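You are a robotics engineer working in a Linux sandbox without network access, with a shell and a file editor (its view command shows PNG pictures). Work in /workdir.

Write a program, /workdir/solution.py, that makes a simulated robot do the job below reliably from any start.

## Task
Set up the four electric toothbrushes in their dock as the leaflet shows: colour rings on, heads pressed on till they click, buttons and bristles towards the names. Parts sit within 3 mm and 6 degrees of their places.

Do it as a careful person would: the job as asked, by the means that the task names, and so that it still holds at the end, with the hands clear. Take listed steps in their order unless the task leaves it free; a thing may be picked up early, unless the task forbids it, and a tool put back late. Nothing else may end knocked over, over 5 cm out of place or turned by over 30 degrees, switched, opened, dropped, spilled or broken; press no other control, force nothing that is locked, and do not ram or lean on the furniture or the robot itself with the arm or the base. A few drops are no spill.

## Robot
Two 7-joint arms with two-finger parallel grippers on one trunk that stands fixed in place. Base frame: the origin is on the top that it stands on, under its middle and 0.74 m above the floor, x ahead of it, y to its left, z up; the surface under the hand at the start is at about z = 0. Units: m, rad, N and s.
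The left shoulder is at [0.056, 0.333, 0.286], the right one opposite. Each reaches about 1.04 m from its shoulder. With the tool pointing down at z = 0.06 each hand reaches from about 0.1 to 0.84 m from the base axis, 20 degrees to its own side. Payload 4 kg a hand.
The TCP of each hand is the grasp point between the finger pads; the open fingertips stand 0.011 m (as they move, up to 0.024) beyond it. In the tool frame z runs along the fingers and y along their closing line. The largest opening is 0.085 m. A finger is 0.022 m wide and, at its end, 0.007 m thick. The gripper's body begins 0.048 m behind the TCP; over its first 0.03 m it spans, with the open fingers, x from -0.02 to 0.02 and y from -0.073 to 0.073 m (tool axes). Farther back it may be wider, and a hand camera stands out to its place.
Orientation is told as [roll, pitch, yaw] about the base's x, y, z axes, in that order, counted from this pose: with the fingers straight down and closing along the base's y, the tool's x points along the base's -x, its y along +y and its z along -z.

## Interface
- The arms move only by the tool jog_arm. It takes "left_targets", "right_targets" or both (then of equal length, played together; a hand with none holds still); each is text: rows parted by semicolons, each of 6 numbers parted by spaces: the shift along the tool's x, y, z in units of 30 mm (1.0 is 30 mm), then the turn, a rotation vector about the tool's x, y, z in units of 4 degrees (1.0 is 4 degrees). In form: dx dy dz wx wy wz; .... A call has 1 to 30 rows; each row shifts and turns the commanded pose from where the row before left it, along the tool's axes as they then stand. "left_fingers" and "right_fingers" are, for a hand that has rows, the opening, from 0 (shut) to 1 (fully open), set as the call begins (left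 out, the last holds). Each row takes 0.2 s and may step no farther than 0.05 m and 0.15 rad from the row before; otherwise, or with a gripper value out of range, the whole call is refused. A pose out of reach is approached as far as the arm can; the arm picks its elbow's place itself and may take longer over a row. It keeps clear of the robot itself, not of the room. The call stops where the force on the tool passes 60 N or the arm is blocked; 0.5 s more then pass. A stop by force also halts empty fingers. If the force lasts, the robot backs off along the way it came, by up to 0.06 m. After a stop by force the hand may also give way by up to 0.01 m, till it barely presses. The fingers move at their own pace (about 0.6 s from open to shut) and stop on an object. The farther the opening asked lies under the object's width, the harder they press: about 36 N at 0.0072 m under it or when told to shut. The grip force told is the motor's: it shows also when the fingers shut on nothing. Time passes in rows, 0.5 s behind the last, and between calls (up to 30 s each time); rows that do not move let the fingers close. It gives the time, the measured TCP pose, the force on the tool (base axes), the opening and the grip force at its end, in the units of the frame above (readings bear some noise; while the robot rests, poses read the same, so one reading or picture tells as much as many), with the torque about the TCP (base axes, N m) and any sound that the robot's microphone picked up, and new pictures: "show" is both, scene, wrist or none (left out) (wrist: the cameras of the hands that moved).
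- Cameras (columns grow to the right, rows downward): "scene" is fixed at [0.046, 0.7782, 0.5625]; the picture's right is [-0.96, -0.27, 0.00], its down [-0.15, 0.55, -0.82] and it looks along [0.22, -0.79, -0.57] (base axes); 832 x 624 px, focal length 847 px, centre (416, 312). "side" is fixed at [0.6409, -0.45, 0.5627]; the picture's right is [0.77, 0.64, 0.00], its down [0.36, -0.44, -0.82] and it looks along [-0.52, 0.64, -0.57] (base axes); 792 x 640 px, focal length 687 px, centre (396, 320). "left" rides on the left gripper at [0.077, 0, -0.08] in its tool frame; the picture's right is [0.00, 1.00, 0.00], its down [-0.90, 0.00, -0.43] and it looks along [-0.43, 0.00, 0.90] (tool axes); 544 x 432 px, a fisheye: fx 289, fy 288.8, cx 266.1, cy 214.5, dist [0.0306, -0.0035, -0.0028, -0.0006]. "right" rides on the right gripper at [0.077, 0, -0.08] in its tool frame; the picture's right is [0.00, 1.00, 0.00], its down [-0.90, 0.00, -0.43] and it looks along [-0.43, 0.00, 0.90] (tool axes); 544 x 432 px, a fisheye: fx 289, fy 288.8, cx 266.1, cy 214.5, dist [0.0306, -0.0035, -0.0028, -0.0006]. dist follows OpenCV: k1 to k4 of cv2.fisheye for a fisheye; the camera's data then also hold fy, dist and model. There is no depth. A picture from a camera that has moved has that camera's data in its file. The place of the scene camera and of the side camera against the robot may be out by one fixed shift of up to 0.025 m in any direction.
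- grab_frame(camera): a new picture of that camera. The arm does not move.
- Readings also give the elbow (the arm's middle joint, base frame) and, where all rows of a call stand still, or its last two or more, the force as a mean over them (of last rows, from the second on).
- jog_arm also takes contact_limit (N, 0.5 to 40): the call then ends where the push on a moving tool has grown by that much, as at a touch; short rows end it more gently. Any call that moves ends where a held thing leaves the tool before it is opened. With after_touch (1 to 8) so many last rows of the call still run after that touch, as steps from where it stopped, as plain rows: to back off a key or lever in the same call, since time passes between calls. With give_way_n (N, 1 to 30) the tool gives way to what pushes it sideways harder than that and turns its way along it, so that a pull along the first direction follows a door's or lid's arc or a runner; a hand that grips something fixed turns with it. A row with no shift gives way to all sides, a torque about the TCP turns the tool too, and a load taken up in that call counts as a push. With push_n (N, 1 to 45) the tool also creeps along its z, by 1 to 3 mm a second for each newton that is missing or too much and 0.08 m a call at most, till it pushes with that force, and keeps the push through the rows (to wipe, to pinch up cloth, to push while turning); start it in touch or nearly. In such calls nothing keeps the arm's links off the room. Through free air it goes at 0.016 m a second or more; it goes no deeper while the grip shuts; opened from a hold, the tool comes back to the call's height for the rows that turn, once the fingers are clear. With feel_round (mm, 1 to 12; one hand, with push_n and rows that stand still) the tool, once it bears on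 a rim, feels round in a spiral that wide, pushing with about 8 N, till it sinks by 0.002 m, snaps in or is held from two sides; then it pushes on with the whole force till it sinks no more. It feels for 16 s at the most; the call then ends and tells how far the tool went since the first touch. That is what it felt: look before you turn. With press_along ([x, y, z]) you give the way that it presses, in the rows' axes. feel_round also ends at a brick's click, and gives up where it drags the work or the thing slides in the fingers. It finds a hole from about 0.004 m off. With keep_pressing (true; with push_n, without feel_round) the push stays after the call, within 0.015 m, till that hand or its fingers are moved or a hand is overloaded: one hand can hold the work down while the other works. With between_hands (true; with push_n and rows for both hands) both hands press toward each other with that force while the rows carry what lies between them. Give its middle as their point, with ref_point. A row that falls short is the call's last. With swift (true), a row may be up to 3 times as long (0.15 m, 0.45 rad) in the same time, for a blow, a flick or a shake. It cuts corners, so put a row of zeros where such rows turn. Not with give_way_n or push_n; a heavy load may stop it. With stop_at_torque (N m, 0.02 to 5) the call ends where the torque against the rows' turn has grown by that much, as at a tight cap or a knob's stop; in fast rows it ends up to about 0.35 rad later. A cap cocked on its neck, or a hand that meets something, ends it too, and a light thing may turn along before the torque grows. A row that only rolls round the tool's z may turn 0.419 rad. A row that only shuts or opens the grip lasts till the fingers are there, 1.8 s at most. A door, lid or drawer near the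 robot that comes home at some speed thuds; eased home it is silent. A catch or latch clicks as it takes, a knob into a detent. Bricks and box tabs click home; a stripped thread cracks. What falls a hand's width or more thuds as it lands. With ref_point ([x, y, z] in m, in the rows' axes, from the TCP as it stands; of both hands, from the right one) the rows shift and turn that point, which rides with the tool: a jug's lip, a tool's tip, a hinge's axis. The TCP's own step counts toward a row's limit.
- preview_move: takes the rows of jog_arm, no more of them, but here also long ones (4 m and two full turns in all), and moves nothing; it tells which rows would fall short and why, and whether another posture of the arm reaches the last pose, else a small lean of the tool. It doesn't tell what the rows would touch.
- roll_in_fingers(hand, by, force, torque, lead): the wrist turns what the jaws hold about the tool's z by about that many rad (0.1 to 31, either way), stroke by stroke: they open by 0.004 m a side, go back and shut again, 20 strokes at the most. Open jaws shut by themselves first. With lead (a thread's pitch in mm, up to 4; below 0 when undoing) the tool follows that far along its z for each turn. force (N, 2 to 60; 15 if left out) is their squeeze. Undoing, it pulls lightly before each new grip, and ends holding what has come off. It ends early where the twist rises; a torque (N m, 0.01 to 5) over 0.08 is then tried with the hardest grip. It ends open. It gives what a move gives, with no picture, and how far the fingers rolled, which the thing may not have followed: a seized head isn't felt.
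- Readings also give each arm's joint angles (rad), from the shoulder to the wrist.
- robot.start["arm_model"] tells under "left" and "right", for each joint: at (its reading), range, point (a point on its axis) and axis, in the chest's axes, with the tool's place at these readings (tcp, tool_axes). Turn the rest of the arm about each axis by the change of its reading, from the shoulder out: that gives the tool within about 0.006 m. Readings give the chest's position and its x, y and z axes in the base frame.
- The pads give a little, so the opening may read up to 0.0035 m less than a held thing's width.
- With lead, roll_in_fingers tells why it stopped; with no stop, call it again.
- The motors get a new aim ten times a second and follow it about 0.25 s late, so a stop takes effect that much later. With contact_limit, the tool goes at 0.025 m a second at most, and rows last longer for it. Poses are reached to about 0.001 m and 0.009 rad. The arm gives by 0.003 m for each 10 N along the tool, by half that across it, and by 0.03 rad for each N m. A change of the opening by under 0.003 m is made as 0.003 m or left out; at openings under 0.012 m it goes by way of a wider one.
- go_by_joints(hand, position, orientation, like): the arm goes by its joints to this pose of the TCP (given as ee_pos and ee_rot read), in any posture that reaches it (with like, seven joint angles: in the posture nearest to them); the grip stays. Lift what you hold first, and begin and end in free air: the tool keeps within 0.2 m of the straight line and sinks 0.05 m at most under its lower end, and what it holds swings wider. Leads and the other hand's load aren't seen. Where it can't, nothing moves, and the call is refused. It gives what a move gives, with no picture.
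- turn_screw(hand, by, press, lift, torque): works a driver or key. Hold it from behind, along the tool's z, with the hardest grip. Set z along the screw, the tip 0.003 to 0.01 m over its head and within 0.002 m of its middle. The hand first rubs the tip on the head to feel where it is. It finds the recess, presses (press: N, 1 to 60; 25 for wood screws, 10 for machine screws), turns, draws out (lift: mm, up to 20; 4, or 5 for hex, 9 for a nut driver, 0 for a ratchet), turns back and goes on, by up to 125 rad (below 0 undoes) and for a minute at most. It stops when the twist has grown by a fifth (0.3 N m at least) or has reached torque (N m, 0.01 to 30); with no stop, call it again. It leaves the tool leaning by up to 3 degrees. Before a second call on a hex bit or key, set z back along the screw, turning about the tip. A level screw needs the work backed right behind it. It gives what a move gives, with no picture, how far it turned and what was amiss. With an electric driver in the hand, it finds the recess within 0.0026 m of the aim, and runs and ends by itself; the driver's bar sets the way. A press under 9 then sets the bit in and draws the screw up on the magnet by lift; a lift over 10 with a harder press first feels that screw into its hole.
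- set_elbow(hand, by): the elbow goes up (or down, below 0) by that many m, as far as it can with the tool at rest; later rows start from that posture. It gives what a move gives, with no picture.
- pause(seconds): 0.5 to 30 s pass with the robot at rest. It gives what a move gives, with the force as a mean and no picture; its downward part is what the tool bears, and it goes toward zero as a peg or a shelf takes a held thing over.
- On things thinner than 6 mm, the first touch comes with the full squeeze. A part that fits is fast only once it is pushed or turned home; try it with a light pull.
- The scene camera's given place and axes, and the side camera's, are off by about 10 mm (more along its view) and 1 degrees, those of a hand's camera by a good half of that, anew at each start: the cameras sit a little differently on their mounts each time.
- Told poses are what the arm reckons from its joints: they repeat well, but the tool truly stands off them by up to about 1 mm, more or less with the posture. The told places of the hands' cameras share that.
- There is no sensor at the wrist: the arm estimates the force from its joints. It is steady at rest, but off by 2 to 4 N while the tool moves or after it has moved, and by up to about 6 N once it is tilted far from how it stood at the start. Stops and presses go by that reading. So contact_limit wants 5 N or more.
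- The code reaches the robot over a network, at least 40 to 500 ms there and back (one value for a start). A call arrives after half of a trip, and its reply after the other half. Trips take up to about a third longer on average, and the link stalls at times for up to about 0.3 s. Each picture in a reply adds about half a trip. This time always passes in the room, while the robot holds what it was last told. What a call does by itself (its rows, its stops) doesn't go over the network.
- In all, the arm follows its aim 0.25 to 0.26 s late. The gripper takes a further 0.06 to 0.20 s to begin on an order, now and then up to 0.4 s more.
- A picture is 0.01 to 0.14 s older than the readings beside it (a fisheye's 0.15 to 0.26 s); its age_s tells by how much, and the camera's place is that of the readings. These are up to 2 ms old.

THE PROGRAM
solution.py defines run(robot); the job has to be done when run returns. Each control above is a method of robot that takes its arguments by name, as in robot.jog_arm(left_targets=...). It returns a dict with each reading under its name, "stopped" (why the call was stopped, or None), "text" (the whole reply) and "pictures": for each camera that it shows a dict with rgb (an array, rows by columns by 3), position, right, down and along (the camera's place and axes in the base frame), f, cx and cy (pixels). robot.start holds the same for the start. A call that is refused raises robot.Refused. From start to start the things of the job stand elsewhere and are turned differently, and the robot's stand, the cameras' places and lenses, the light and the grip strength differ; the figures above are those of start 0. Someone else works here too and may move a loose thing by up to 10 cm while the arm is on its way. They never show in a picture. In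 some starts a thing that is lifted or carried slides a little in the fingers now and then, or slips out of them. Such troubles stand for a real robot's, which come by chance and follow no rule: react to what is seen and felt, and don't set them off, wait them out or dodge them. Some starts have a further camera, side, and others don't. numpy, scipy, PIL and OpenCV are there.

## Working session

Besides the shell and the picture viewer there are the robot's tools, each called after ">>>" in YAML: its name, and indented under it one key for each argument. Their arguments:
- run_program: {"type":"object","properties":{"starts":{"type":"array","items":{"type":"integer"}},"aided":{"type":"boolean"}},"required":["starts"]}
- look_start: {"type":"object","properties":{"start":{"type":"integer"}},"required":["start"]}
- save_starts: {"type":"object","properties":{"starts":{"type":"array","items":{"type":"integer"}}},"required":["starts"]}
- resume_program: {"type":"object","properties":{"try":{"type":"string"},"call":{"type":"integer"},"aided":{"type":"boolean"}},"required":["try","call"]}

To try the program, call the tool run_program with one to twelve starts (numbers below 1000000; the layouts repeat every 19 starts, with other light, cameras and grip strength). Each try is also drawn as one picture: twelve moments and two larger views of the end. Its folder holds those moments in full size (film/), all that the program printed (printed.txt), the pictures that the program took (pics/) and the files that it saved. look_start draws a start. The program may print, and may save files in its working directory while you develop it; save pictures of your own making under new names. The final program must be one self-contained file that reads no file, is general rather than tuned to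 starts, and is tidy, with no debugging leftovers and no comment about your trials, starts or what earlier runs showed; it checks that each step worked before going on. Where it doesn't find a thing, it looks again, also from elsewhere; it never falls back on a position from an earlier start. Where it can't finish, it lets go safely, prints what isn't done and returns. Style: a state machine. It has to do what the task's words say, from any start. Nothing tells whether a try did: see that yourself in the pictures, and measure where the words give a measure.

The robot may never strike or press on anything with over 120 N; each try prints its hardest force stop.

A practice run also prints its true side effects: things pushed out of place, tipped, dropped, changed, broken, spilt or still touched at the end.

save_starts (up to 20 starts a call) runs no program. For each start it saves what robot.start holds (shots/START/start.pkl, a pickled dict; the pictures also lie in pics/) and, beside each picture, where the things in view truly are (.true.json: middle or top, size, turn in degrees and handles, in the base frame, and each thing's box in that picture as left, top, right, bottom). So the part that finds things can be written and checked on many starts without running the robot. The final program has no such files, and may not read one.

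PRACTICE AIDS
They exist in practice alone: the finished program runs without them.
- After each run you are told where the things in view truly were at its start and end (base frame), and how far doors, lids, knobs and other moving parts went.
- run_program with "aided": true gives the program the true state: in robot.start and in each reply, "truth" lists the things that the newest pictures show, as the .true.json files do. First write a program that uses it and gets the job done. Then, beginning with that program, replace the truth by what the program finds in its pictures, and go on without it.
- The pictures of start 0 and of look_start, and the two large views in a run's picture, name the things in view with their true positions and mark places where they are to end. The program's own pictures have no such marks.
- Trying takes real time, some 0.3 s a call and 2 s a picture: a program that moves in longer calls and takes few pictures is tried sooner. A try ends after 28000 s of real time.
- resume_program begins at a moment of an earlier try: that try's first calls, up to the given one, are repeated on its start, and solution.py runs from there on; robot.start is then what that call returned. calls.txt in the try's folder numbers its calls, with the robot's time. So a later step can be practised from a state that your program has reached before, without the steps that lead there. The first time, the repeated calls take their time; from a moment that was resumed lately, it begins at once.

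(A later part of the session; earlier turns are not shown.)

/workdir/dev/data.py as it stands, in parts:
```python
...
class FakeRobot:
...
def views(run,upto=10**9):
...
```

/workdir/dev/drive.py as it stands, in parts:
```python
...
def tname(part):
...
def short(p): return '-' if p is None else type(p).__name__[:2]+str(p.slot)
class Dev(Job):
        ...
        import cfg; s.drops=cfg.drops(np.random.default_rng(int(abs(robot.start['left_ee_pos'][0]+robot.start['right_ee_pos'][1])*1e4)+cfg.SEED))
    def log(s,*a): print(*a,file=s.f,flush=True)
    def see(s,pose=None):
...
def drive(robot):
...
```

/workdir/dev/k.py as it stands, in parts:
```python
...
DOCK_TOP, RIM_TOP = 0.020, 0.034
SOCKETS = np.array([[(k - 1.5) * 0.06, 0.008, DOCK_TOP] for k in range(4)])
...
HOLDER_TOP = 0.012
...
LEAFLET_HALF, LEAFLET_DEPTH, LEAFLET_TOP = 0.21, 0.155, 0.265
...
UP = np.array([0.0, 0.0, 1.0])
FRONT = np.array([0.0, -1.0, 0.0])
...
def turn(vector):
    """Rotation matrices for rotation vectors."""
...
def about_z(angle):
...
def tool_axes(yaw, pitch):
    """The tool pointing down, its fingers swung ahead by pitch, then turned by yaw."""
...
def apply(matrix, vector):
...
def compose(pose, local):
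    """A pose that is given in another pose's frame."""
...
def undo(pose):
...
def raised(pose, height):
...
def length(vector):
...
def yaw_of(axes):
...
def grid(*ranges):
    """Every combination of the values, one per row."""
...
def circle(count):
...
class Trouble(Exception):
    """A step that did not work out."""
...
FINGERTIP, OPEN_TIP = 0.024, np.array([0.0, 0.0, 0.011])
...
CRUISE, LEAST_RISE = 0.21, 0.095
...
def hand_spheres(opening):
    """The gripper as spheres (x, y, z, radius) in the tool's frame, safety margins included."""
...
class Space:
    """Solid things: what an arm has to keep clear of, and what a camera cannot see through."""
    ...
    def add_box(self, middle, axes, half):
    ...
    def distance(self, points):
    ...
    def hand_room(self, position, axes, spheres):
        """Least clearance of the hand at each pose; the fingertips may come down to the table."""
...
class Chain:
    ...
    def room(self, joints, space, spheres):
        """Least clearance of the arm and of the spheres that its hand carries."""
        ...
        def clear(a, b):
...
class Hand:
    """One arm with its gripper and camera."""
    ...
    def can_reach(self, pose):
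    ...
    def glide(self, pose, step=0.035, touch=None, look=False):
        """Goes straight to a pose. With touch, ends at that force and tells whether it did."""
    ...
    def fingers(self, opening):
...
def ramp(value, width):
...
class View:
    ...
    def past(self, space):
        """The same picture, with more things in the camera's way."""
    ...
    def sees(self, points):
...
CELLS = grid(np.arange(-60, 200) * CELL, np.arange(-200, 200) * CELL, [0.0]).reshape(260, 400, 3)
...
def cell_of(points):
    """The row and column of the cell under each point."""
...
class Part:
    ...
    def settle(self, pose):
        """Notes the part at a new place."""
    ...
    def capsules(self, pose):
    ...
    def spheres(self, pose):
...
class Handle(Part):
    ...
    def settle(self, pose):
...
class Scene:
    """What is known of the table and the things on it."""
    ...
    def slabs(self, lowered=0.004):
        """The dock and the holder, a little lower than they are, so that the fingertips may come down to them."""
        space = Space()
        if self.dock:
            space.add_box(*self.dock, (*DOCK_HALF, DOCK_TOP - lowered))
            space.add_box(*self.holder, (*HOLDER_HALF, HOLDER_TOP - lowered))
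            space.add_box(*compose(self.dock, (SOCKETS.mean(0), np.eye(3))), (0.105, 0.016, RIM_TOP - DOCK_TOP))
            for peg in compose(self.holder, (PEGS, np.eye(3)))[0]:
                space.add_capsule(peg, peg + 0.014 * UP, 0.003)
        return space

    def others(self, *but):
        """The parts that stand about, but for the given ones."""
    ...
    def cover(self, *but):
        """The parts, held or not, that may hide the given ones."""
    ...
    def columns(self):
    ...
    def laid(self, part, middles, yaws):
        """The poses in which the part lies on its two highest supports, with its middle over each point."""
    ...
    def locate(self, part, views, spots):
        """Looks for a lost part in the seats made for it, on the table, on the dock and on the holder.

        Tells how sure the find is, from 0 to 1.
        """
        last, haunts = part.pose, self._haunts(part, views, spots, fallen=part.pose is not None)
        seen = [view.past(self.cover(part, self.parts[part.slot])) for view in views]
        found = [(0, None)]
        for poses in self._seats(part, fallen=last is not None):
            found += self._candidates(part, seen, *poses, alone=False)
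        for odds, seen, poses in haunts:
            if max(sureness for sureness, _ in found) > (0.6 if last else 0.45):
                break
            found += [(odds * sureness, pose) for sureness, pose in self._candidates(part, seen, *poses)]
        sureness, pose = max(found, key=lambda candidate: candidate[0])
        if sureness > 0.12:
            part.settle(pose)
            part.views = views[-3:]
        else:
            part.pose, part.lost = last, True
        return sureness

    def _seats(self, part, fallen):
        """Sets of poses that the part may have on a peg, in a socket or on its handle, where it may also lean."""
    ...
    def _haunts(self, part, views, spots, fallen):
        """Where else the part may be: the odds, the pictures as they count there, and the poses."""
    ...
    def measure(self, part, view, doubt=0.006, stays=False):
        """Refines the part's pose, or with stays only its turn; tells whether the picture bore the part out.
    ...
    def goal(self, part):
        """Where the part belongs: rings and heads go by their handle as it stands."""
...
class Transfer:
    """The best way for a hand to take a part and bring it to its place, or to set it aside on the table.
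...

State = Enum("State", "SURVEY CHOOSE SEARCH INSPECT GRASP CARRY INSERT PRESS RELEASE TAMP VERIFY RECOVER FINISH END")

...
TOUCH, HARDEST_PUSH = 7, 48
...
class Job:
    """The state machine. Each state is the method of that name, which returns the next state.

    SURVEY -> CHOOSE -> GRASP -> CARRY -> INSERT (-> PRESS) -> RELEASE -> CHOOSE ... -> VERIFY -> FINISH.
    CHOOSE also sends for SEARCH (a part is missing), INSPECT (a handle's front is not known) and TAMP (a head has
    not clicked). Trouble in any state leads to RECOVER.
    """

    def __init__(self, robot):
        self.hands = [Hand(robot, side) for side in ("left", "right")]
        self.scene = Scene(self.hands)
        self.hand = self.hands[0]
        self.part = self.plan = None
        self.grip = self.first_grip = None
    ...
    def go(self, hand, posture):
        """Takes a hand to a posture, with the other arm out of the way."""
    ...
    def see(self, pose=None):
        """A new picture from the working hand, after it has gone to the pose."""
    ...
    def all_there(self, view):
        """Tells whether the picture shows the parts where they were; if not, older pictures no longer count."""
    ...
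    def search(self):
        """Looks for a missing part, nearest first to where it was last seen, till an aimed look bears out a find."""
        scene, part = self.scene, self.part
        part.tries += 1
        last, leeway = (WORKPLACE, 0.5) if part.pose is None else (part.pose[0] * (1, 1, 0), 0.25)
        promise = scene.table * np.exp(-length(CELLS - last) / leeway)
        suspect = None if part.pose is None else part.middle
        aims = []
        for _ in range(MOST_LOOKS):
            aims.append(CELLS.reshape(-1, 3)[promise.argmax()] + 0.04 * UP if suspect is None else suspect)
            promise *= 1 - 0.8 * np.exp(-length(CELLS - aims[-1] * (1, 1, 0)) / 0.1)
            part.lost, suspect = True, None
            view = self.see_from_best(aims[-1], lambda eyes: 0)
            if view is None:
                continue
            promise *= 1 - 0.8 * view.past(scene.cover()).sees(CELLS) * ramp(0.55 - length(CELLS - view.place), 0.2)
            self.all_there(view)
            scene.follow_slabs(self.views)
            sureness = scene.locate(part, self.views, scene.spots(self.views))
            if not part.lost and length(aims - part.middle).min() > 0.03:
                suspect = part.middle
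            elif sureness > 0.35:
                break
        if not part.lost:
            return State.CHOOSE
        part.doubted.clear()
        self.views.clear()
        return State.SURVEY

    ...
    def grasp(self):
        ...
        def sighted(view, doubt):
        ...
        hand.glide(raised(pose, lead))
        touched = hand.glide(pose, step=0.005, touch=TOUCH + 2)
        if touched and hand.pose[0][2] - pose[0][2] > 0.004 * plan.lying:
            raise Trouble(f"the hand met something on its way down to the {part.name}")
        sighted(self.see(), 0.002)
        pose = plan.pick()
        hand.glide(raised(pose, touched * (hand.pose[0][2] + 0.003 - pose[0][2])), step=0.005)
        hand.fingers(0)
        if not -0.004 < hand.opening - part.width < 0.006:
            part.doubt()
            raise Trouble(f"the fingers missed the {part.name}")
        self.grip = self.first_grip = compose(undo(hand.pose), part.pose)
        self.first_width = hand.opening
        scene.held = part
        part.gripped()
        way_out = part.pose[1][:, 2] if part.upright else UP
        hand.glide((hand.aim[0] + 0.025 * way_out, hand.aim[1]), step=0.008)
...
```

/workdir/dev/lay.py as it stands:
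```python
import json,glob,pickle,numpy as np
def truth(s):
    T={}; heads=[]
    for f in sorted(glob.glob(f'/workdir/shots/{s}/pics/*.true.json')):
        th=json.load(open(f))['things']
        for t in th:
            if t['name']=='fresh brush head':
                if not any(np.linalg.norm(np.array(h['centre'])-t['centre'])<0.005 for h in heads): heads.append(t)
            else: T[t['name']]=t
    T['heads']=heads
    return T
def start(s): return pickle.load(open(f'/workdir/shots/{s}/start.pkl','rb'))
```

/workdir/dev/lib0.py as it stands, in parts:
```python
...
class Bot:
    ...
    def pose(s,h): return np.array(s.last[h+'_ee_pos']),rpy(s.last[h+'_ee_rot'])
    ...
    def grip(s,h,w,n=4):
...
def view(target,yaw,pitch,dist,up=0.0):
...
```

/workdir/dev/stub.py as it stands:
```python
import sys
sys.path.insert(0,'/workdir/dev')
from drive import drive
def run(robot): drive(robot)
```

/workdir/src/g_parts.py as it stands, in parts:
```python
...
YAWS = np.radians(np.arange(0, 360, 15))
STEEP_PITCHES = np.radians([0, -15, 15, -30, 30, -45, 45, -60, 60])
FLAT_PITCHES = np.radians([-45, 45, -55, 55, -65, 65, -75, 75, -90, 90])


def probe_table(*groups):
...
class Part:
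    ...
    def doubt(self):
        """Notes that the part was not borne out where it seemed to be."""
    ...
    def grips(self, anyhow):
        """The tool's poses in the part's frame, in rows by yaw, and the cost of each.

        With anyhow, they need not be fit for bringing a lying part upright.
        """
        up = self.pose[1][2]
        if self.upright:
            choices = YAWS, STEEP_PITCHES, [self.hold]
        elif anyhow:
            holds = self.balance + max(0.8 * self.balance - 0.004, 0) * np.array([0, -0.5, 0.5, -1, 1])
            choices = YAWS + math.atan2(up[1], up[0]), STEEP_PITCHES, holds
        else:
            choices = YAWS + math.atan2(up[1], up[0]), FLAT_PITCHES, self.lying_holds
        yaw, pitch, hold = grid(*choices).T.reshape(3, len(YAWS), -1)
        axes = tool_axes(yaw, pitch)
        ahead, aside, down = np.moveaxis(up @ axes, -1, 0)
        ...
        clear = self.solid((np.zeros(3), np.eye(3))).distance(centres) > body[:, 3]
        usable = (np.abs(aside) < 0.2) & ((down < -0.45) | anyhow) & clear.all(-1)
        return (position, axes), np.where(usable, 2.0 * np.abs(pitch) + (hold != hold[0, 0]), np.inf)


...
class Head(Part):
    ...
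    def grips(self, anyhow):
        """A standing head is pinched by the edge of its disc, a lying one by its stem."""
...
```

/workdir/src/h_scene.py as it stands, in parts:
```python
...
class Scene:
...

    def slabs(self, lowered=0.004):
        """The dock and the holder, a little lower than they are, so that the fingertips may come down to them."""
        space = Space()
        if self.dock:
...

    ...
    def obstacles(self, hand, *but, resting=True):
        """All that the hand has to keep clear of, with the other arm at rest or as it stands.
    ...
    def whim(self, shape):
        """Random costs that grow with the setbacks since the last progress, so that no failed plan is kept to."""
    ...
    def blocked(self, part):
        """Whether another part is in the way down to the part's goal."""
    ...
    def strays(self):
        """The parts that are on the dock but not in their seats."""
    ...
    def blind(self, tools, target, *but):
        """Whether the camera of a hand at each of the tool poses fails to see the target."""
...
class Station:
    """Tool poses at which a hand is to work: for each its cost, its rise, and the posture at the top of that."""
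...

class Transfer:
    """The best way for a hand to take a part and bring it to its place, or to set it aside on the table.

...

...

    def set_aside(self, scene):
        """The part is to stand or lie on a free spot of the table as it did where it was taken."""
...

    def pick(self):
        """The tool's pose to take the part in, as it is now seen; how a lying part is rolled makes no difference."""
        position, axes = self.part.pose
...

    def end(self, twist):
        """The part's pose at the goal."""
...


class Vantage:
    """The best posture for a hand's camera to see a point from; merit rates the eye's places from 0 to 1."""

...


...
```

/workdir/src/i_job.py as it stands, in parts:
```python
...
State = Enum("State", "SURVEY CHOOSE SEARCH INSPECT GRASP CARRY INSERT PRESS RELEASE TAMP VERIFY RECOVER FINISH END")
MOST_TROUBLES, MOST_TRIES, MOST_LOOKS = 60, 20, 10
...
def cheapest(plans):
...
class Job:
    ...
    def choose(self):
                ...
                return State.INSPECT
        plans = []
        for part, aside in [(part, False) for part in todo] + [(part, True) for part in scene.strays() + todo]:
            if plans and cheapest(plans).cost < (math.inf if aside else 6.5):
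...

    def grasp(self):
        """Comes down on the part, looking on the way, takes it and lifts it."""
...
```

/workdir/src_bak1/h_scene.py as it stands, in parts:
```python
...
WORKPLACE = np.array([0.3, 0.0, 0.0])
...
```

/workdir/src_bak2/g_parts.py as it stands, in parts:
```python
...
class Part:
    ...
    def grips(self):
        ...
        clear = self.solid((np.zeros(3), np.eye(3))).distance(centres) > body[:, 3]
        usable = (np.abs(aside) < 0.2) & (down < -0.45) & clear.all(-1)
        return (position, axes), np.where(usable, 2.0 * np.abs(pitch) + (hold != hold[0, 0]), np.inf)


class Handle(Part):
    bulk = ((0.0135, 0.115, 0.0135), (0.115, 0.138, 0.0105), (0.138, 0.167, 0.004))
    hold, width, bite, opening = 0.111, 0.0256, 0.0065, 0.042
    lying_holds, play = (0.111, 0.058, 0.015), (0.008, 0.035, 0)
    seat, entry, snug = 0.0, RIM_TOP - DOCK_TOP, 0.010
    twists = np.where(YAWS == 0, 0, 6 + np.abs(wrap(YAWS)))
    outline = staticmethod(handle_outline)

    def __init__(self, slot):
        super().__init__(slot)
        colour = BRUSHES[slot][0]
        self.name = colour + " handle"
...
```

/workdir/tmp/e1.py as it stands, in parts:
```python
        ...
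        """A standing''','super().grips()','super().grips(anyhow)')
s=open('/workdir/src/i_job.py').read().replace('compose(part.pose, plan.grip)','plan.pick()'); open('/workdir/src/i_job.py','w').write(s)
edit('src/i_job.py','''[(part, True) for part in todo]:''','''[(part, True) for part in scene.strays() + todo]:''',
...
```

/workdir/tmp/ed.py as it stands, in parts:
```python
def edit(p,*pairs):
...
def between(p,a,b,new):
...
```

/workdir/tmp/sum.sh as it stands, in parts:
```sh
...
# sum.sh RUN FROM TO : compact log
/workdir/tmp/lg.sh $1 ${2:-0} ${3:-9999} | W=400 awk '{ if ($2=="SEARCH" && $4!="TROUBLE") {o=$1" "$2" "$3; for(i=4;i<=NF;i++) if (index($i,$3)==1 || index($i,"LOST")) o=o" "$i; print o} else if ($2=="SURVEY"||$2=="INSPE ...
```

```bash
cd /workdir; sed -n '1,94p' runs/018_start71/calls.txt | awk '{printf "%s:%d%s ",$1,$2,substr($4,1,1)}'; echo; sed -n '150,555p' runs/018_start71/calls.txt | awk '{printf "%s:%d%s ",$1,$2,substr($4,1,1)}' | cut -c1-1500; echo; ls runs/018_start71/pics/*.png | sed 's/.*\///; s/.png//; s/_right/r/; s/_left/l/' | tr '\n' ' '
```

```text
1:1j 2:1j 3:5g 4:9g 5:12g 6:13j 7:17j 8:24g 9:25j 10:28g 11:29j 12:33j 13:37j 14:41g 15:45g 16:51g 17:52j 18:56j 19:63g 20:64j 21:67g 22:68j 23:72j 24:77j 25:111g 26:112j 27:115g 28:116j 29:120g 30:121j 31:124g 32:125j 33:133g 34:137g 35:138j 36:153g 37:158g 38:161g 39:164g 40:165j 41:183g 42:184j 43:208g 44:209j 45:231g 46:235g 47:236j 48:244g 49:245j 50:272g 51:273j 52:281g 53:282j 54:315g 55:318g 56:319j 57:325g 58:326j 59:330g 60:331j 61:336g 62:341g 63:342j 64:346g 65:349g 66:354g 67:358g 68:359j 69:360j 70:360p 71:362j 72:363j 73:367j 74:368j 75:369j 76:371j 77:372j 78:374j 79:375j 80:376j 81:383g 82:391g 83:392j 84:393j 85:397g 86:398j 87:406g 88:407j 89:416g 90:417j 91:418j 92:418p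 93:420j 94:421j 
150:523p 151:525j 152:526j 153:528j 154:529j 155:530j 156:532j 157:535j 158:536j 159:537j 160:539j 161:542g 162:543j 163:544j 164:549g 165:550j 166:556g 167:557j 168:565g 169:566j 170:576g 171:577j 172:588g 173:592g 174:593j 175:607g 176:610g 177:611j 178:625g 179:627g 180:629g 181:631g 182:632j 183:653g 184:654j 185:671g 186:672j 187:689g 188:692g 189:693j 190:712g 191:713j 192:738g 193:739j 194:766g 195:767j 196:793g 197:797g 198:798j 199:826g 200:829g 201:830j 202:860g 203:865g 204:866g 205:867j 206:898g 207:903g 208:908g 209:909j 210:940g 211:943g 212:944j 213:977g 214:978j 215:1011g 216:1012j 217:1045g 218:1046j 219:1084g 220:1085j 221:1121g 222:1122j 223:1156g 224:1159g 225:1160j 226:1194g 227:1198g 228:1199j 229:1233g 230:1234j 231:1267g 232:1270g 233:1271j 234:1304g 235:1307g 236:1308j 237:1340g 238:1341j 239:1376g 240:1377j 241:1409g 242:1410j 243:1445g 244:1446j 245:1479g 246:1480j 247:1513g 248:1516g 249:1517j 250:1549g 251:1550j 252:1582g 253:1585g 254:1587g 255:1588g 256:1590g 257:1592j 258:1593j 259:1627g 260:1628j 261:1661g 262:1662j 263:1696g 264:1697j 265:1727j 266:1729g 267:1731g 268:1734g 269:1738g 270:1741g 271:1742j 272:1746j 273:1751j 274:1755g 275:1756j 276:1760j 277:1764j 278:1768g 279:1772g 280:1775g 281:1779g 282:1780j 283:1784j 284:1788j 285:1791g 286:1792j 287:1796j 288:1800j 289:1826g 290:1827j 291:1834g 292:1835j 293:1846g 294:1847j 295:1859g 296:1860j 297:1874g 298:1877g 299:1880g 300:1883g 301:1884j 302:1898g 303:1902g 304:1903j 305:1918g 306:1

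000l 000r 000_scene 000_side 008r 009r 013r 015r 016r 018r 024l 025l 029l 031l 032l 034l 037l 039l 042l 044l 048l 055r 058r 061r 065r 068r 071r 073r 077r 079r 081r 085r 092l 094l 097l 101l 108l 110l 113l 116l 118l 121l 126l 128l 130l 135l 143r 145r 148r 152r 155r 157r 162r 165r 168r 171r 175r 178r 180r 184r 190r 193r 195r 197r 200r 202r 205r 209r 214r 217r 219r 223r 225r 228r 230r 234r 237r 242r 247r 250r 253r 255r 258r 260r 263r 266r 270r 272r 276r 279r 282r 284r 286r 289r 291r 294r 297r 304l 306l 309l 311l 318r 319r 320r 323r 324r 325r 330l 331l 332l 334l 335l 336l 338l 340l 343l 345l 350r 353r 355r 357r 360r 362r 364r 366r 368r 371r 373r 375r 381r 386r 388r 391r 397l 398l 400l 403l 404l 407l 412r 413r 415r 417r 418r 420r 423r 425r 427r 429r 431r 433r 436r 440r 443r 446r 449r 451r 454r 456r 458r 460r 463r 466r 471r 473r 479l 480l 482l 484l 485l 486l 491r 492r 494r 496r 497r 498r 500r 502r 504r 506r 509r 512r 515r 517r 520r 524r 527r 529r 532r 534r 537r 540r 545r 551r 553r 556r 559r 561r 564r 566r 569r 572r 577r 581r 585r 588r 590r 592r 594r 597r 599r 601r 606r 612r 615r 618r 
```

```bash
cd /workdir; cat > tmp/mock.py <<'E'
from old import *
import lay,drive,time
np.set_printoptions(precision=1,suppress=True,linewidth=200)
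def mock(L,seat=()):
    T=lay.truth(L); r=FakeRobot(); r.start=lay.start(L); H=[Hand(r,s) for s in('left','right')]
    for h in H: h.joints=h.rest; h.resting=True
    sc=Scene(H); P=lambda t:(np.array(t['centre'])*(1,1,0),about_z(np.radians(t['yaw'])))
    sc.dock=P(T['toothbrush dock']); hs=T['heads']
    sc.holder=P(T['brush head holder']) if 'brush head holder' in T else (np.mean([h['centre'] for h in hs],0)*(1,1,0),P(hs[0])[1])
    lf=compose(P(T['leaflet']),(np.array([0,-LEAFLET_DEPTH/2,0]),np.eye(3))); slope=np.array([0,LEAFLET_DEPTH,LEAFLET_TOP]); tilt=turn((math.atan2(LEAFLET_TOP,LEAFLET_DEPTH),0,0))
    sc.screens.add_box(*compose(lf,(slope/2-0.004*tilt[:,2],tilt)),(LEAFLET_HALF,length(slope)/2,0.004)); sc.screens.add_box(*compose(lf,(-0.1*FRONT,np.eye(3))),(LEAFLET_HALF,0.1,0.004))
    way=lf[1][:,1]; far=lf[0]@way+0.29; sc.room=Space(); sc.room.fields=[lambda p:far-0.01-p@way]; sc.leaflet=lf
    reach=np.min([length(CELLS-h.chain.foot) for h in H],0); sc.table=(CELLS@way<far-0.02)&(CELLS@way>far-0.85)&(reach<0.8)&(np.abs((CELLS-lf[0])@lf[1][:,0])<0.65)
    for i,p in enumerate(sc.parts):
        t=T.get(drive.tname(p)) if i<8 else hs[min(i-8,len(hs)-1)]
        if i in seat: p.settle(sc.goal(p))
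        elif t: q=P(t); p.settle((q[0]+(i>=8)*HOLDER_TOP*UP,q[1]))
        if i<4: p.yaw_doubt=0.01
    return sc
def lay_down(sc,p,xy,yaw):
    a,b=sc.laid(p,np.array([[*xy,0.]]),np.array([yaw])); p.settle((a[0],b[0]))
E
cat > tmp/z1.py <<'E'
from mock import *
sc=mock(14,(1,2,3)); p=sc.parts[0]; print([h.chain.foot*1000 for h in sc.hands],sc.dock[0]*1000)
for yaw in range(0,360,30):
    lay_down(sc,p,(0.139,-0.3),np.radians(yaw)); print(yaw,[round(Transfer(sc,h,p,a).cost,1) for a in(False,True) for h in sc.hands],round(sc.columns().distance(p.spheres(p.pose)[:,:3]).min()*1000))
E
cd tmp; export OPENBLAS_NUM_THREADS=1; python z1.py; python - <<'E'
import json
from mont import mont
import cv2,numpy as np
ims=[cv2.imread(f'/workdir/runs/018_start71/pics/{n}.png') for n in '168_right 171_right 175_right 178_right 180_right 184_right'.split()]
cv2.imwrite('a.png',np.vstack([np.hstack(ims[:3]),np.hstack(ims[3:])]))
E
```

```text
[array([ 60.1, 330. ,   0. ]), array([  59.9, -330. ,    0. ])] [ 385. -272.    0.]
0 [np.float64(5.4), np.float64(inf), np.float64(5.4), np.float64(inf)] -10
30 [np.float64(4.2), np.float64(5.1), np.float64(4.5), np.float64(5.4)] -17
60 [np.float64(3.6), np.float64(4.7), np.float64(4.1), np.float64(4.9)] 6
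90 [np.float64(3.8), np.float64(inf), np.float64(4.4), np.float64(6.4)] 31
120 [np.float64(inf), np.float64(inf), np.float64(8.7), np.float64(inf)] 36
150 [np.float64(inf), np.float64(inf), np.float64(inf), np.float64(inf)] 18
180 [np.float64(inf), np.float64(inf), np.float64(inf), np.float64(inf)] -18
210 [np.float64(inf), np.float64(inf), np.float64(inf), np.float64(inf)] -34
240 [np.float64(inf), np.float64(inf), np.float64(inf), np.float64(inf)] 6
270 [np.float64(inf), np.float64(inf), np.float64(inf), np.float64(inf)] 31
300 [np.float64(inf), np.float64(inf), np.float64(inf), np.float64(5.8)] 35
330 [np.float64(inf), np.float64(4.8), np.float64(inf), np.float64(5.0)] 18
```

View /workdir/tmp/a.png

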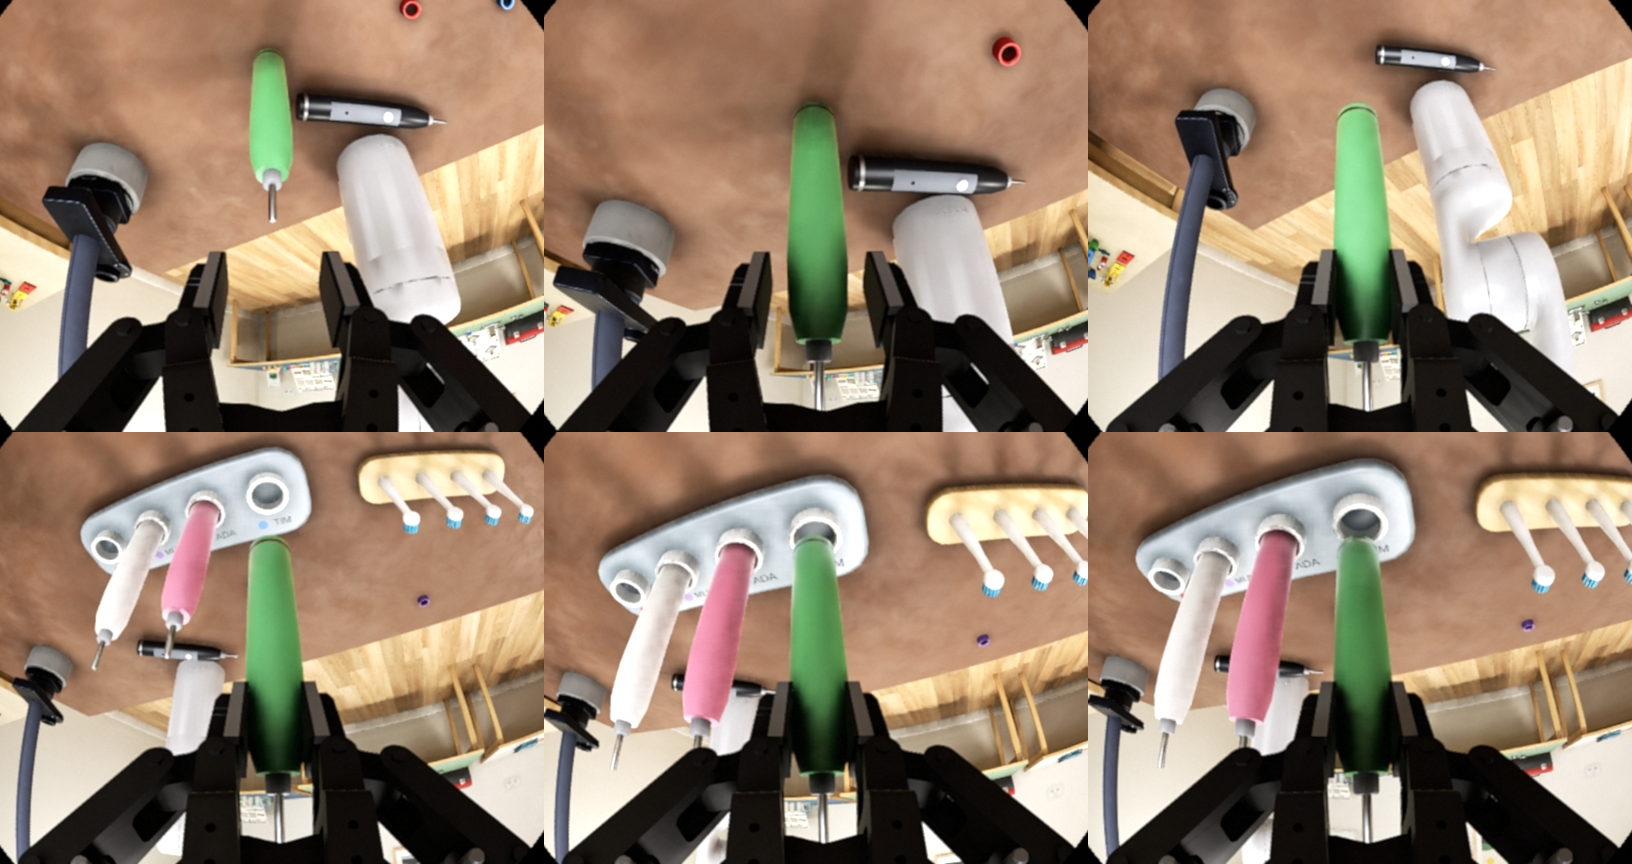

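```bash
cd /workdir; rm -rf src_bak3; cp -r src src_bak3; cat > tmp/p1.py <<'E'
from ed import *
G,H,I='/workdir/src/g_parts.py','/workdir/src/h_scene.py','/workdir/src/i_job.py'
edit(G,'''FLAT_PITCHES = np.radians([-45, 45, -55, 55, -65, 65, -75, 75, -90, 90])
''','''FLAT_PITCHES = np.radians([-45, 45, -55, 55, -65, 65, -75, 75, -90, 90])
CROSS_PITCHES = np.concatenate([STEEP_PITCHES + math.pi / 2, STEEP_PITCHES - math.pi / 2])
''',
'''            choices = YAWS + math.atan2(up[1], up[0]), STEEP_PITCHES, holds''','''            choices = YAWS + math.atan2(up[1], up[0]), CROSS_PITCHES, holds''',
'''        usable = (np.abs(aside) < 0.2) & ((down < -0.45) | anyhow) & clear.all(-1)
        return (position, axes), np.where(usable, 2.0 * np.abs(pitch) + (hold != hold[0, 0]), np.inf)
''','''        usable = (np.abs(aside) < 0.2) & (down < -0.45) & clear.all(-1)
        slant = np.arccos(np.clip(-down, -1, 1)) if anyhow else np.abs(pitch)
        return (position, axes), np.where(usable, 2.0 * slant + (hold != hold[0, 0]), np.inf)

    def touches(self):
        """The tool's poses in the part's frame at which shut fingers bear on its top, and the cost of each."""
        low, high, radius = self.bulk[0]
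        places = [self.balance] if high - low < radius else [self.balance, low + 0.005, high - 0.005]
        yaw, lean, spin, place = grid(YAWS[::2], STEEP_PITCHES[::2], YAWS[::6], places).T
        axes = self.pose[1].T @ tool_axes(yaw, lean) @ about_z(spin)
        up = self.pose[1][2]
        corner = FINGERTIP * UP - np.sign((up @ axes).round(1)) * (0.011, 0.007, 0)
        top = np.outer(place, UP) + up * (self.span - self.balance if self.upright else radius)
        return (top - apply(axes, corner), axes), np.where((lean > 0) | (spin == 0), 2.0 * lean + (place != place[0]), np.inf)
''')
between(H,'class Transfer:','    def set_aside(self, scene):','''class Reach:
    """The ways for a hand to come down on a part; a grip is the tool's pose in the part's frame."""

    def __init__(self, scene, hand, part, opening, grips, costs):
        self.hand, self.part, self.opening, self.grips = hand, part, opening, grips
        self.origin, self.lying = part.pose, not part.upright
        self.tools, self.spheres = compose(part.pose, grips), hand_spheres(opening)
        self.station = Station(hand, self.tools, np.isfinite(costs), part.pose[0][2], scene.obstacles(hand, part),
                               self.spheres)
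        self.costs = costs + self.station.cost + 2 * scene.blind(raised(self.tools, 0.05), part.middle, part)
        self.costs += hand.resting + scene.whim(costs.shape)

    def adopt(self, costs):
        """Decides on the cheapest of the grips."""
        best = np.unravel_index(costs.argmin(), costs.shape)
        self.cost, self.grip = costs[best], (self.grips[0][best], self.grips[1][best])
        self.top, self.rise = self.station.top[best], self.station.rise[best]
        return best

    def pick(self):
        """The tool's pose at the part as it is now seen; how a lying part is rolled makes no difference."""
        position, axes = self.part.pose
        return compose((position, axes @ about_z(-self.lying * yaw_of(self.origin[1].T @ axes))), self.grip)


class Transfer(Reach):
    """The best way for a hand to take a part and bring it to its place, or to set it aside on the table.

    The part is to end at its stance in the goal's frame, once that is turned by one of the allowed twists.
    """

    def __init__(self, scene, hand, part, aside=False):
        super().__init__(scene, hand, part, part.opening if part.upright else max(part.opening, 0.032), *part.grips(aside))
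        self.aside, self.goal, self.stance = False, scene.goal(part), (np.zeros(3), np.eye(3))
        self.twists = np.zeros(len(YAWS)) if self.lying or part.yaw_doubt > 1 else part.twists
        costs = self.costs
        if aside:
            self.set_aside(scene)
        else:
            handle, steps = scene.parts[part.slot], np.arange(len(YAWS))
            costs = costs[:, None] + self.twists[steps - steps[:, None]][..., None]
            tools = compose(self.goal, self.grips)
            wanted = np.isfinite(costs).any(0) & (not scene.blocked(part))
            place = Station(hand, tools, wanted, self.goal[0][2], scene.obstacles(hand, part, handle), self.spheres)
            costs = (costs + place.cost + 2 * scene.blind(raised(tools, 0.03), self.goal[0], part, handle)).min(1)
        self.adopt(costs)

''')
between(H,'''    def pick(self):
        """The tool's pose to take''','    def end(self, twist):','')
edit(H,'''class Vantage:''','''class Dragging(Reach):
    """The best way for a hand to draw a part into the open, with its shut fingers on the part's top."""

    def __init__(self, scene, hand, part):
        super().__init__(scene, hand, part, 0.0, *part.touches())
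        strokes = np.concatenate([far * circle(16) for far in (0.025, 0.05, 0.08)])
        ways = np.linspace(0, 1, 9)[:, None, None] * strokes
        space = scene.obstacles(hand, part)
        body = part.spheres(part.pose)
        gaps = Space(space, scene.columns()).distance(body[:, :3] + ways[..., None, :]) - body[:, 3] + 0.004
        ends = part.middle + strokes
        free = (gaps > np.minimum(gaps[0], 0) - 0.003).all((0, 2)) & scene.table[cell_of(ends)]
        worth = 2 * np.exp(-gaps[-1].min(1) / 0.03) + 8 * np.exp(-gaps[-1] / 0.04).mean(1) + 5 * length(ends - WORKPLACE)
        costs = np.full((len(self.costs), len(strokes)), np.inf)
        for i in np.flatnonzero(np.isfinite(self.costs)):
            room = space.hand_room(self.tools[0][i] + ways[2::2], self.tools[1][i], self.spheres).min(0)
            costs[i] = np.where(free & (room > 0), self.costs[i] + worth + scene.whim(len(strokes)), np.inf)
        self.stroke = strokes[costs[self.adopt(costs.min(1))].argmin()]


class Vantage:''',
'''    def slabs(self, lowered=0.004):
        """The dock and the holder, a little lower than they are, so that the fingertips may come down to them."""''',
'''    def slabs(self, lowered=0.004):
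        """The dock and the holder, a little lower than they are, so that the fingertips may come down to them."""''')
between(I,'        plans = []\n','    def grasp(self):','''        strays = [part for part in scene.strays() if part.tries < MOST_TRIES]
        for parts, way in ((todo, Transfer), (strays, Removal), (strays, Dragging), (todo, Removal), (todo, Dragging)):
            plans = []
            for part in parts:
                if not plans or cheapest(plans).cost > 6.5:
                    plans += [way(scene, hand, part) for hand in self.hands]
            if plans and cheapest(plans).cost < math.inf:
                self.plan = cheapest(plans)
                self.part = self.plan.part
                return State.DRAG if way is Dragging else State.GRASP
        if not todo:
            return State.FINISH
        todo[0].doubt()
        return State.CHOOSE

''')
E
cd tmp; cat ed.py; python p1.py; grep -n "def set_aside" -B3 -A16 ../src/h_scene.py
```

```text
def edit(p,*pairs):
    p='/workdir/'+p; s=open(p).read()
    for a,b in zip(pairs[::2],pairs[1::2]):
        assert s.count(a)==1,(p,a,s.count(a)); s=s.replace(a,b)
    open(p,'w').write(s)
def between(p,a,b,new):
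    p='/workdir/'+p; s=open(p).read(); i=s.index(a); j=s.index(b,i) if b else len(s); open(p,'w').write(s[:i]+new+s[j:])
451-        self.grip = grips[0][best], grips[1][best]
452-        self.top, self.rise = pick.top[best], pick.rise[best]
453-
454:    def set_aside(self, scene):
455-        """The part is to stand or lie on a free spot of the table as it did where it was taken."""
456-        self.aside, self.goal, self.twists = True, scene.free_spot(), np.zeros(len(YAWS))
457-        if self.lying:
458-            axes = self.origin[1]
459-            lowest = self.part.lowest((np.zeros(3), axes))
460-            self.stance = -self.part.balance * axes[:, 2] * (1, 1, 0) - lowest * UP, axes
461-
462-    def pick(self):
463-        """The tool's pose to take the part in, as it is now seen; how a lying part is rolled makes no difference."""
464-        position, axes = self.part.pose
465-        return compose((position, axes @ about_z(-self.lying * yaw_of(self.origin[1].T @ axes))), self.grip)
466-
467-    def end(self, twist):
468-        """The part's pose at the goal."""
469-        return compose((self.goal[0], self.goal[1] @ about_z(twist)), self.stance)
470-Traceback (most recent call last):
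  File "/workdir/tmp/p1.py", line 3, in <module>
    edit(G,'''FLAT_PITCHES = np.radians([-45, 45, -55, 55, -65, 65, -75, 75, -90, 90])
    ~~~~^^^^^^^^^^^^^^^^^^^^^^^^^^^^^^^^^^^^^^^^^^^^^^^^^^^^^^^^^^^^^^^^^^^^^^^^^^^^^^
    ''','''FLAT_PITCHES = np.radians([-45, 45, -55, 55, -65, 65, -75, 75, -90, 90])
    ^^^^^^^^^^^^^^^^^^^^^^^^^^^^^^^^^^^^^^^^^^^^^^^^^^^^^^^^^^^^^^^^^^^^^^^^^^^^^^^
    ...<18 lines>...
            return (top - apply(axes, corner), axes), np.where((lean > 0) | (spin == 0), 2.0 * lean + (place != place[0]), np.inf)
            ^^^^^^^^^^^^^^^^^^^^^^^^^^^^^^^^^^^^^^^^^^^^^^^^^^^^^^^^^^^^^^^^^^^^^^^^^^^^^^^^^^^^^^^^^^^^^^^^^^^^^^^^^^^^^^^^^^^^^^
    ''')
    ^^^^
  File "/workdir/tmp/ed.py", line 2, in edit
    p='/workdir/'+p; s=open(p).read()
                       ~~~~^^^
FileNotFoundError: [Errno 2] No such file or directory: '/workdir//workdir/src/g_parts.py'
```

```bash
cd /workdir/tmp; sed -i "s#^G,H,I=.*#G,H,I='src/g_parts.py','src/h_scene.py','src/i_job.py'#" p1.py; python p1.py && cat > p2.py <<'E'
from ed import *
G,H,I='src/g_parts.py','src/h_scene.py','src/i_job.py'
edit(G,'''        return (top - apply(axes, corner), axes), np.where((lean > 0) | (spin == 0), 2.0 * lean + (place != place[0]), np.inf)
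''','''        usable = ((lean > 0) | (spin == 0)) & (self.pose[0][2] + top @ up < 0.07)
        return (top - apply(axes, corner), axes), np.where(usable, 2.0 * lean + (place != place[0]), np.inf)
''','''bear on its top, and the cost of each."""''','''bear on it, if it is low, and the cost of each."""''')
edit(H,'''class Dragging(Reach):''','''class Removal(Transfer):
    """The best way for a hand to take a part anyhow and set it aside."""

    def __init__(self, scene, hand, part):
        super().__init__(scene, hand, part, aside=True)


class Dragging(Reach):''',
'''            space.add_box(*compose(self.dock, (SOCKETS.mean(0), np.eye(3))), (0.105, 0.016, RIM_TOP - DOCK_TOP))
''','''            for socket in SOCKETS:
                for yaw, half in ((0, (0.0175, 0.007)), (0, (0.007, 0.0175)), (0, (0.0135, 0.0135))):
                    space.add_box(*compose(self.dock, (socket, np.eye(3))), (*half, RIM_TOP - DOCK_TOP))
''')
between(I,'    def grasp(self):','        if not -0.004 < hand.opening','''    def sighted(self, view, doubt):
        """Measures the part that the hand is coming down on; the answer is like that of Scene.measure."""
        if not self.all_there(view):
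            raise Trouble("something is not where it was")
        measured = self.scene.measure(self.part, view, doubt)
        if length(self.part.pose[0] - self.plan.origin[0]) > 0.015:
            raise Trouble(f"the {self.part.name} is not where it was")
        return measured

    def approach(self):
        """Comes down to just above the part, looking on the way; tells the tool's pose at the part."""
        plan, part, hand = self.plan, self.part, self.plan.hand
        part.tries += 1
        self.go(hand, plan.top)
        hand.fingers(plan.opening)
        from_afar = self.sighted(self.see(), 0.01)
        pose = plan.pick()
        if not hand.can_reach(pose):
            raise Trouble(f"the {part.name} is out of reach")
        lead = max(max(a[2], b[2]) + radius for a, b, radius in part.capsules(part.pose)) + 0.042 - pose[0][2]
        from_near = self.sighted(self.see(raised(pose, lead)), 0.004)
        if not (from_afar if from_near is None else from_near):
            part.doubt()
            raise Trouble(f"the {part.name} is not plain to see")
        hand.glide(raised(plan.pick(), lead))
        return plan.pick()

    def drag(self):
        """Draws a fallen part that the fingers cannot get round into the open."""
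        plan, part, hand = self.plan, self.part, self.plan.hand
        pose = self.approach()
        touched = hand.glide(raised(pose, -0.008), step=0.0025, touch=TOUCH)
        if not touched or hand.pose[0][2] - pose[0][2] > 0.008:
            part.doubt()
            raise Trouble(f"the {part.name} was not felt")
        start = hand.pose[0]
        hand.glide((start + plan.stroke - 0.001 * UP, hand.pose[1]), step=0.005, touch=3 * TOUCH)
        part.pose, part.lost = (part.pose[0] + hand.pose[0] - start, part.pose[1]), True
        self.views.clear()
        hand.glide(raised(hand.aim, LEAST_RISE), step=0.015)
        return State.CHOOSE

    def grasp(self):
        """Takes the part and lifts it."""
        scene, plan, part, hand = self.scene, self.plan, self.part, self.plan.hand
        pose = self.approach()
        touched = hand.glide(pose, step=0.005, touch=TOUCH + 2)
        if touched and hand.pose[0][2] - pose[0][2] > 0.004 * plan.lying:
            raise Trouble(f"the hand met something on its way down to the {part.name}")
        self.sighted(self.see(), 0.002)
        pose = plan.pick()
        hand.glide(raised(pose, touched * (hand.pose[0][2] + 0.003 - pose[0][2])), step=0.005)
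        hand.fingers(0)
''')
edit(I,'''State = Enum("State", "SURVEY CHOOSE SEARCH INSPECT GRASP CARRY INSERT PRESS RELEASE TAMP VERIFY RECOVER FINISH END")''',
'''State = Enum("State", "SURVEY CHOOSE SEARCH INSPECT DRAG GRASP CARRY INSERT PRESS RELEASE TAMP VERIFY RECOVER FINISH END")''',
'''    CHOOSE also sends for SEARCH (a part is missing), INSPECT (a handle's front is not known) and TAMP (a head has
    not clicked). Trouble in any state leads to RECOVER.''','''    CHOOSE also sends for SEARCH (a part is missing), INSPECT (a handle's front is not known), DRAG (a fallen part
    cannot be taken where it is) and TAMP (a head has not clicked). Trouble in any state leads to RECOVER.''',
'''        promise = scene.table * np.exp(-length(CELLS - last) / leeway)
''','''        promise = scene.table * np.exp(-length(CELLS - last) / leeway)
        ground = CELLS + (scene.ground(CELLS)[..., None] + 0.004) * UP
''',
'''            promise *= 1 - 0.8 * view.past(scene.cover()).sees(CELLS) * ramp(0.55 - length(CELLS - view.place), 0.2)
''','''            seen = view.past(Space(scene.cover(), scene.slabs(0))).sees(ground)
            promise *= 1 - 0.8 * seen * ramp(0.55 - length(ground - view.place), 0.2)
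''')
edit(H,'''                for yaw, half in ((0, (0.0175, 0.007)), (0, (0.007, 0.0175)), (0, (0.0135, 0.0135))):''','''                for half in ((0.018, 0.007), (0.007, 0.018), (0.014, 0.014)):''')
E
python p2.py; cd ..; cat src/*.py > dev/k.py; cat > tmp/z2.py <<'E'
"""feasibility of randomly dropped parts: z2.py seed n"""
from mock import *
rng=np.random.default_rng(int(sys.argv[1])); N={}
def ways(sc,p):
    for nm,w in (('T',Transfer),('R',Removal),('D',Dragging)):
        t=time.time(); pl=cheapest(w(sc,h,p) for h in sc.hands); TT.setdefault(nm,[]).append(time.time()-t)
        if pl.cost<99: return nm,pl
    return 'X',None
TT={}
for n in range(int(sys.argv[2])):
    L=int(rng.integers(19)); i=int(rng.choice([0,1,2,3,4,5,6,7,8,9])); seat=[j for j in range(12) if j!=i and (j//4<i//4 or j//4==i//4 and rng.uniform()<0.5)]
    sc=mock(L,seat); p=sc.parts[i]; home=p.pose; kind=rng.choice(['lift','lift','dock'])
    if home is None: continue
    for _ in range(200):
        xy=(home[0] if kind=='lift' else sc.goal(p)[0])[:2]+rng.normal(size=2)*(0.06 if kind=='lift' else 0.04)
        if isinstance(p,Ring) and rng.uniform()<0.7: q=np.array([[*xy,0.]]); p.settle((q[0]+sc.ground(q+0.008*circle(8)).max()*UP,np.eye(3)))
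        else: lay_down(sc,p,xy,rng.uniform(0,6.28))
        b=p.spheres(p.pose); flat=not p.upright or np.ptp(sc.ground(p.pose[0]+0.008*circle(8)))==0
        if flat and (Space(sc.columns(),sc.others(p),sc.slabs(0)).distance(b[:,:3])-b[:,3]+0.004).min()>(-0.005 if p.upright else -0.002) and sc.table[cell_of(p.middle)]: break
    else: continue
    seq=''; at=p.middle; loc=compose(undo(sc.dock),p.pose)[0]
    for _ in range(4):
        nm,pl=ways(sc,p); seq+=nm
        if nm!='D': break
        m=p.middle+pl.stroke
        if p.upright: p.settle((m*(1,1,0)+sc.ground(m[None])[0]*UP,np.eye(3)))
        else: lay_down(sc,p,m[:2],math.atan2(p.pose[1][1,2],p.pose[1][0,2]))
    key=kind+type(p).__name__[:2]; N.setdefault(key,{}).setdefault(seq,0); N[key][seq]+=1
    if seq[-1] in'XD': print(n,L,kind,drive.short(p),seq,at*1000,loc*1000,'up' if p.upright else '',flush=True)
for k_ in sorted(N): print(k_,N[k_])
print({k_:round(np.mean(v),1) for k_,v in TT.items()})
E
cd tmp; export OPENBLAS_NUM_THREADS=1; sed -i 's/Transfer(sc,h,p,a).cost,1)/float(Transfer(sc,h,p,a).cost),1)/' z1.py; python z1.py; (timeout 500 python z2.py 1 100 > o1.txt 2>&1 & timeout 500 python z2.py 2 100 > o2.txt 2>&1; wait); cat o1.txt o2.txt
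```

```text
[array([ 60.1, 330. ,   0. ]), array([  59.9, -330. ,    0. ])] [ 385. -272.    0.]
0 [5.4, inf, 3.5, inf] -10
30 [4.2, 5.1, 2.8, 5.4] -17
60 [3.6, 4.7, 3.0, 4.9] 6
90 [3.8, inf, 4.0, 7.4] 31
120 [inf, inf, 7.6, 6.8] 36
150 [inf, inf, 6.7, 5.0] 18
180 [inf, inf, 3.5, inf] -18
210 [inf, inf, 2.8, 5.4] -34
240 [inf, inf, 3.0, 4.9] 6
270 [inf, inf, 4.0, 7.4] 31
300 [inf, inf, 7.6, 6.8] 35
330 [inf, 4.8, 6.7, 5.0] 18
4 4 dock Ri1 X [183.5 -28.7  28.4] [-68.2   8.4  28.4] 
6 15 lift Ri2 X [ 226.1 -267.4   20.4] [289.2 118.8  20.4] 
29 1 dock Ri2 X [115.3 153.9  24. ] [ 63.2 -15.   20. ] up
dockHa {'T': 9, 'R': 3, 'DT': 1}
dockHe {'DT': 2, 'DR': 2, 'T': 3, 'R': 2}
dockRi {'X': 2, 'T': 6, 'DT': 3}
liftHa {'T': 12, 'R': 12, 'DR': 2}
liftHe {'R': 4, 'T': 12, 'DT': 3, 'DR': 1}
liftRi {'T': 12, 'DT': 5, 'X': 1, 'R': 2, 'DR': 1}
{'T': np.float64(0.5), 'R': np.float64(0.3), 'D': np.float64(2.1)}
23 4 dock Ri2 X [146.1  86.7  24. ] [56.2  5.8 20. ] up
66 2 dock Ha1 DDDD [ 405.9 -237.4   13.5] [73.4 63.7 13.5] 
70 13 lift He0 X [ 52.9 -21.1   7.8] [-16.2 158.4   7. ] 
88 7 dock Ri0 X [175.5 257.6   4. ] [-64.3  58.7   0. ] up
dockHa {'T': 5, 'R': 4, 'DR': 2, 'DDDD': 1}
dockHe {'DDT': 1, 'T': 1, 'R': 2, 'DT': 3}
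dockRi {'X': 2, 'DT': 3, 'T': 5}
liftHa {'R': 14, 'T': 24}
liftHe {'DT': 1, 'T': 7, 'X': 1, 'R': 1}
liftRi {'T': 20, 'DT': 2, 'R': 1}
{'T': np.float64(0.5), 'R': np.float64(0.2), 'D': np.float64(2.4)}
```

```bash
cd /workdir/tmp; cat > p3.py <<'E'
from ed import *
G,H,I='src/g_parts.py','src/h_scene.py','src/i_job.py'
edit(H,'''        last, haunts = part.pose, self._haunts(part, views, spots, fallen=part.pose is not None)
''','''        last, fallen = part.pose, part.pose is not None or part.tries > 1
''','''        for poses in self._seats(part, fallen=last is not None):''','''        for poses in self._seats(part, fallen):''',
'''        for odds, seen, poses in haunts:
            if max(sureness for sureness, _ in found) > (0.6 if last else 0.45):''','''        for odds, seen, poses in self._haunts(part, views, spots, fallen):
            if max(sureness for sureness, _ in found) > (0.6 if fallen else 0.45):''')
edit('dev/drive.py','''    def log(s,*a)''','''        for p in s.scene.parts: p.tries=2*cfg.RESUME
    def log(s,*a)''','''        if state is State.CHOOSE and nx is State.GRASP: x=f'{s.plan.hand.side} cost {s.plan.cost:.1f} pitch {np.degrees(math.acos(min(1,-s.plan.grip[1][2,2]))):.0f} rise {s.plan.rise:.2f} aside {s.plan.aside}\'''',
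'''        if state is State.CHOOSE and nx in (State.GRASP,State.DRAG): x=f'{s.plan.hand.side} cost {s.plan.cost:.1f} pitch {np.degrees(math.acos(min(1,-(s.plan.origin[1]@s.plan.grip[1])[2,2]))):.0f}{"L"*s.plan.lying} rise {s.plan.rise:.2f} aside {getattr(s.plan,"aside",None)}'
        if state is State.DRAG: x=f'stroke {s.plan.stroke*1000}\'''')
E
python p3.py; cd ..; cat src/*.py > dev/k.py; cp dev/stub.py solution.py; cat > dev/cfg.py <<'E'
SEED=0; RESUME=1
def drops(rng):
    return []
def sabotage(rng):
    return [(int(4*k+rng.integers(4)),str(rng.choice(['CARRY','CARRY','CARRY','INSERT']))) for k in range(3)]
E
sed -i 's/else if (\$2=="RELEASE")/else if ($2=="DRAG") print; else if ($2=="RELEASE")/' tmp/sum.sh; for s in 64 65 66 67 68 69; do tail -1 runs/017_start$s/calls.txt; grep SEARCH runs/017_start$s/log.txt | grep centre | sed -E "s/.*SEARCH (...).*'centre': (\[[^]]*\]).*'tilt': ([0-9.]+).*/\1\2t\3/" | tr -d ' ' | tr '\n' ' '; echo; done
```

```text
274 689.0 s jog_arm
He0[0.247,0.048,0.007]t90 Ri0[0.159,0.099,0.008]t95 He1[0.218,0.144,0.02]t112 Ri1[0.175,0.096,0.004]t180 He2[0.352,0.118,0.007]t90 He3[0.426,0.228,0.007]t90 Ha1[0.25,0.102,0.019]t86 
271 676.2 s jog_arm
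He0[0.121,-0.109,0.007]t90 Ri0[0.376,-0.465,0.004]t0 He1[0.268,-0.198,0.037]t93 Ri1[0.383,-0.288,0.004]t180 He2[0.389,-0.204,0.018]t72 He3[0.504,-0.135,0.007]t93 Ri2[0.553,-0.476,0.004]t0 Ha1[0.282,-0.275,0.011]t91 
294 618.7 s jog_arm
He0[0.228,-0.184,0.007]t90 Ri0[0.264,-0.126,0.024]t0 He1[0.271,-0.139,0.03]t82 Ri1[0.315,-0.14,0.024]t0 He3[0.36,-0.145,0.007]t93 Ri2[0.356,-0.133,0.004]t0 Ha1[0.286,0.021,0.011]t91 
269 656.8 s jog_arm
He0[0.261,0.304,0.007]t90 Ri0[0.266,0.197,0.008]t95 He1[0.272,0.143,0.007]t93 Ri1[0.164,0.118,0.024]t0 He2[0.255,-0.033,0.008]t85 He3[0.284,-0.006,0.007]t86 Ha3[0.271,0.122,0.012]t91 
287 613.6 s jog_arm
He0[0.216,-0.072,0.018]t71 Ri0[0.281,-0.123,0.004]t180 He1[0.294,-0.216,0.007]t90 Ri1[0.309,-0.113,0.008]t95 He2[0.123,0.009,0.018]t104 He3[0.196,-0.006,0.027]t93 Ri2[0.247,0.149,0.004]t0 Ha1[0.124,-0.101,0.012]t91 
299 741.0 s jog_arm
He0[0.422,-0.313,0.007]t93 Ri0[0.347,-0.261,0.008]t95 Ri1[0.308,-0.142,0.004]t180 He2[0.411,-0.313,0.007]t93 He3[0.416,-0.362,0.007]t90 Ri2[0.326,-0.106,0.024]t0 Ha0[0.346,-0.325,0.012]t91 
```

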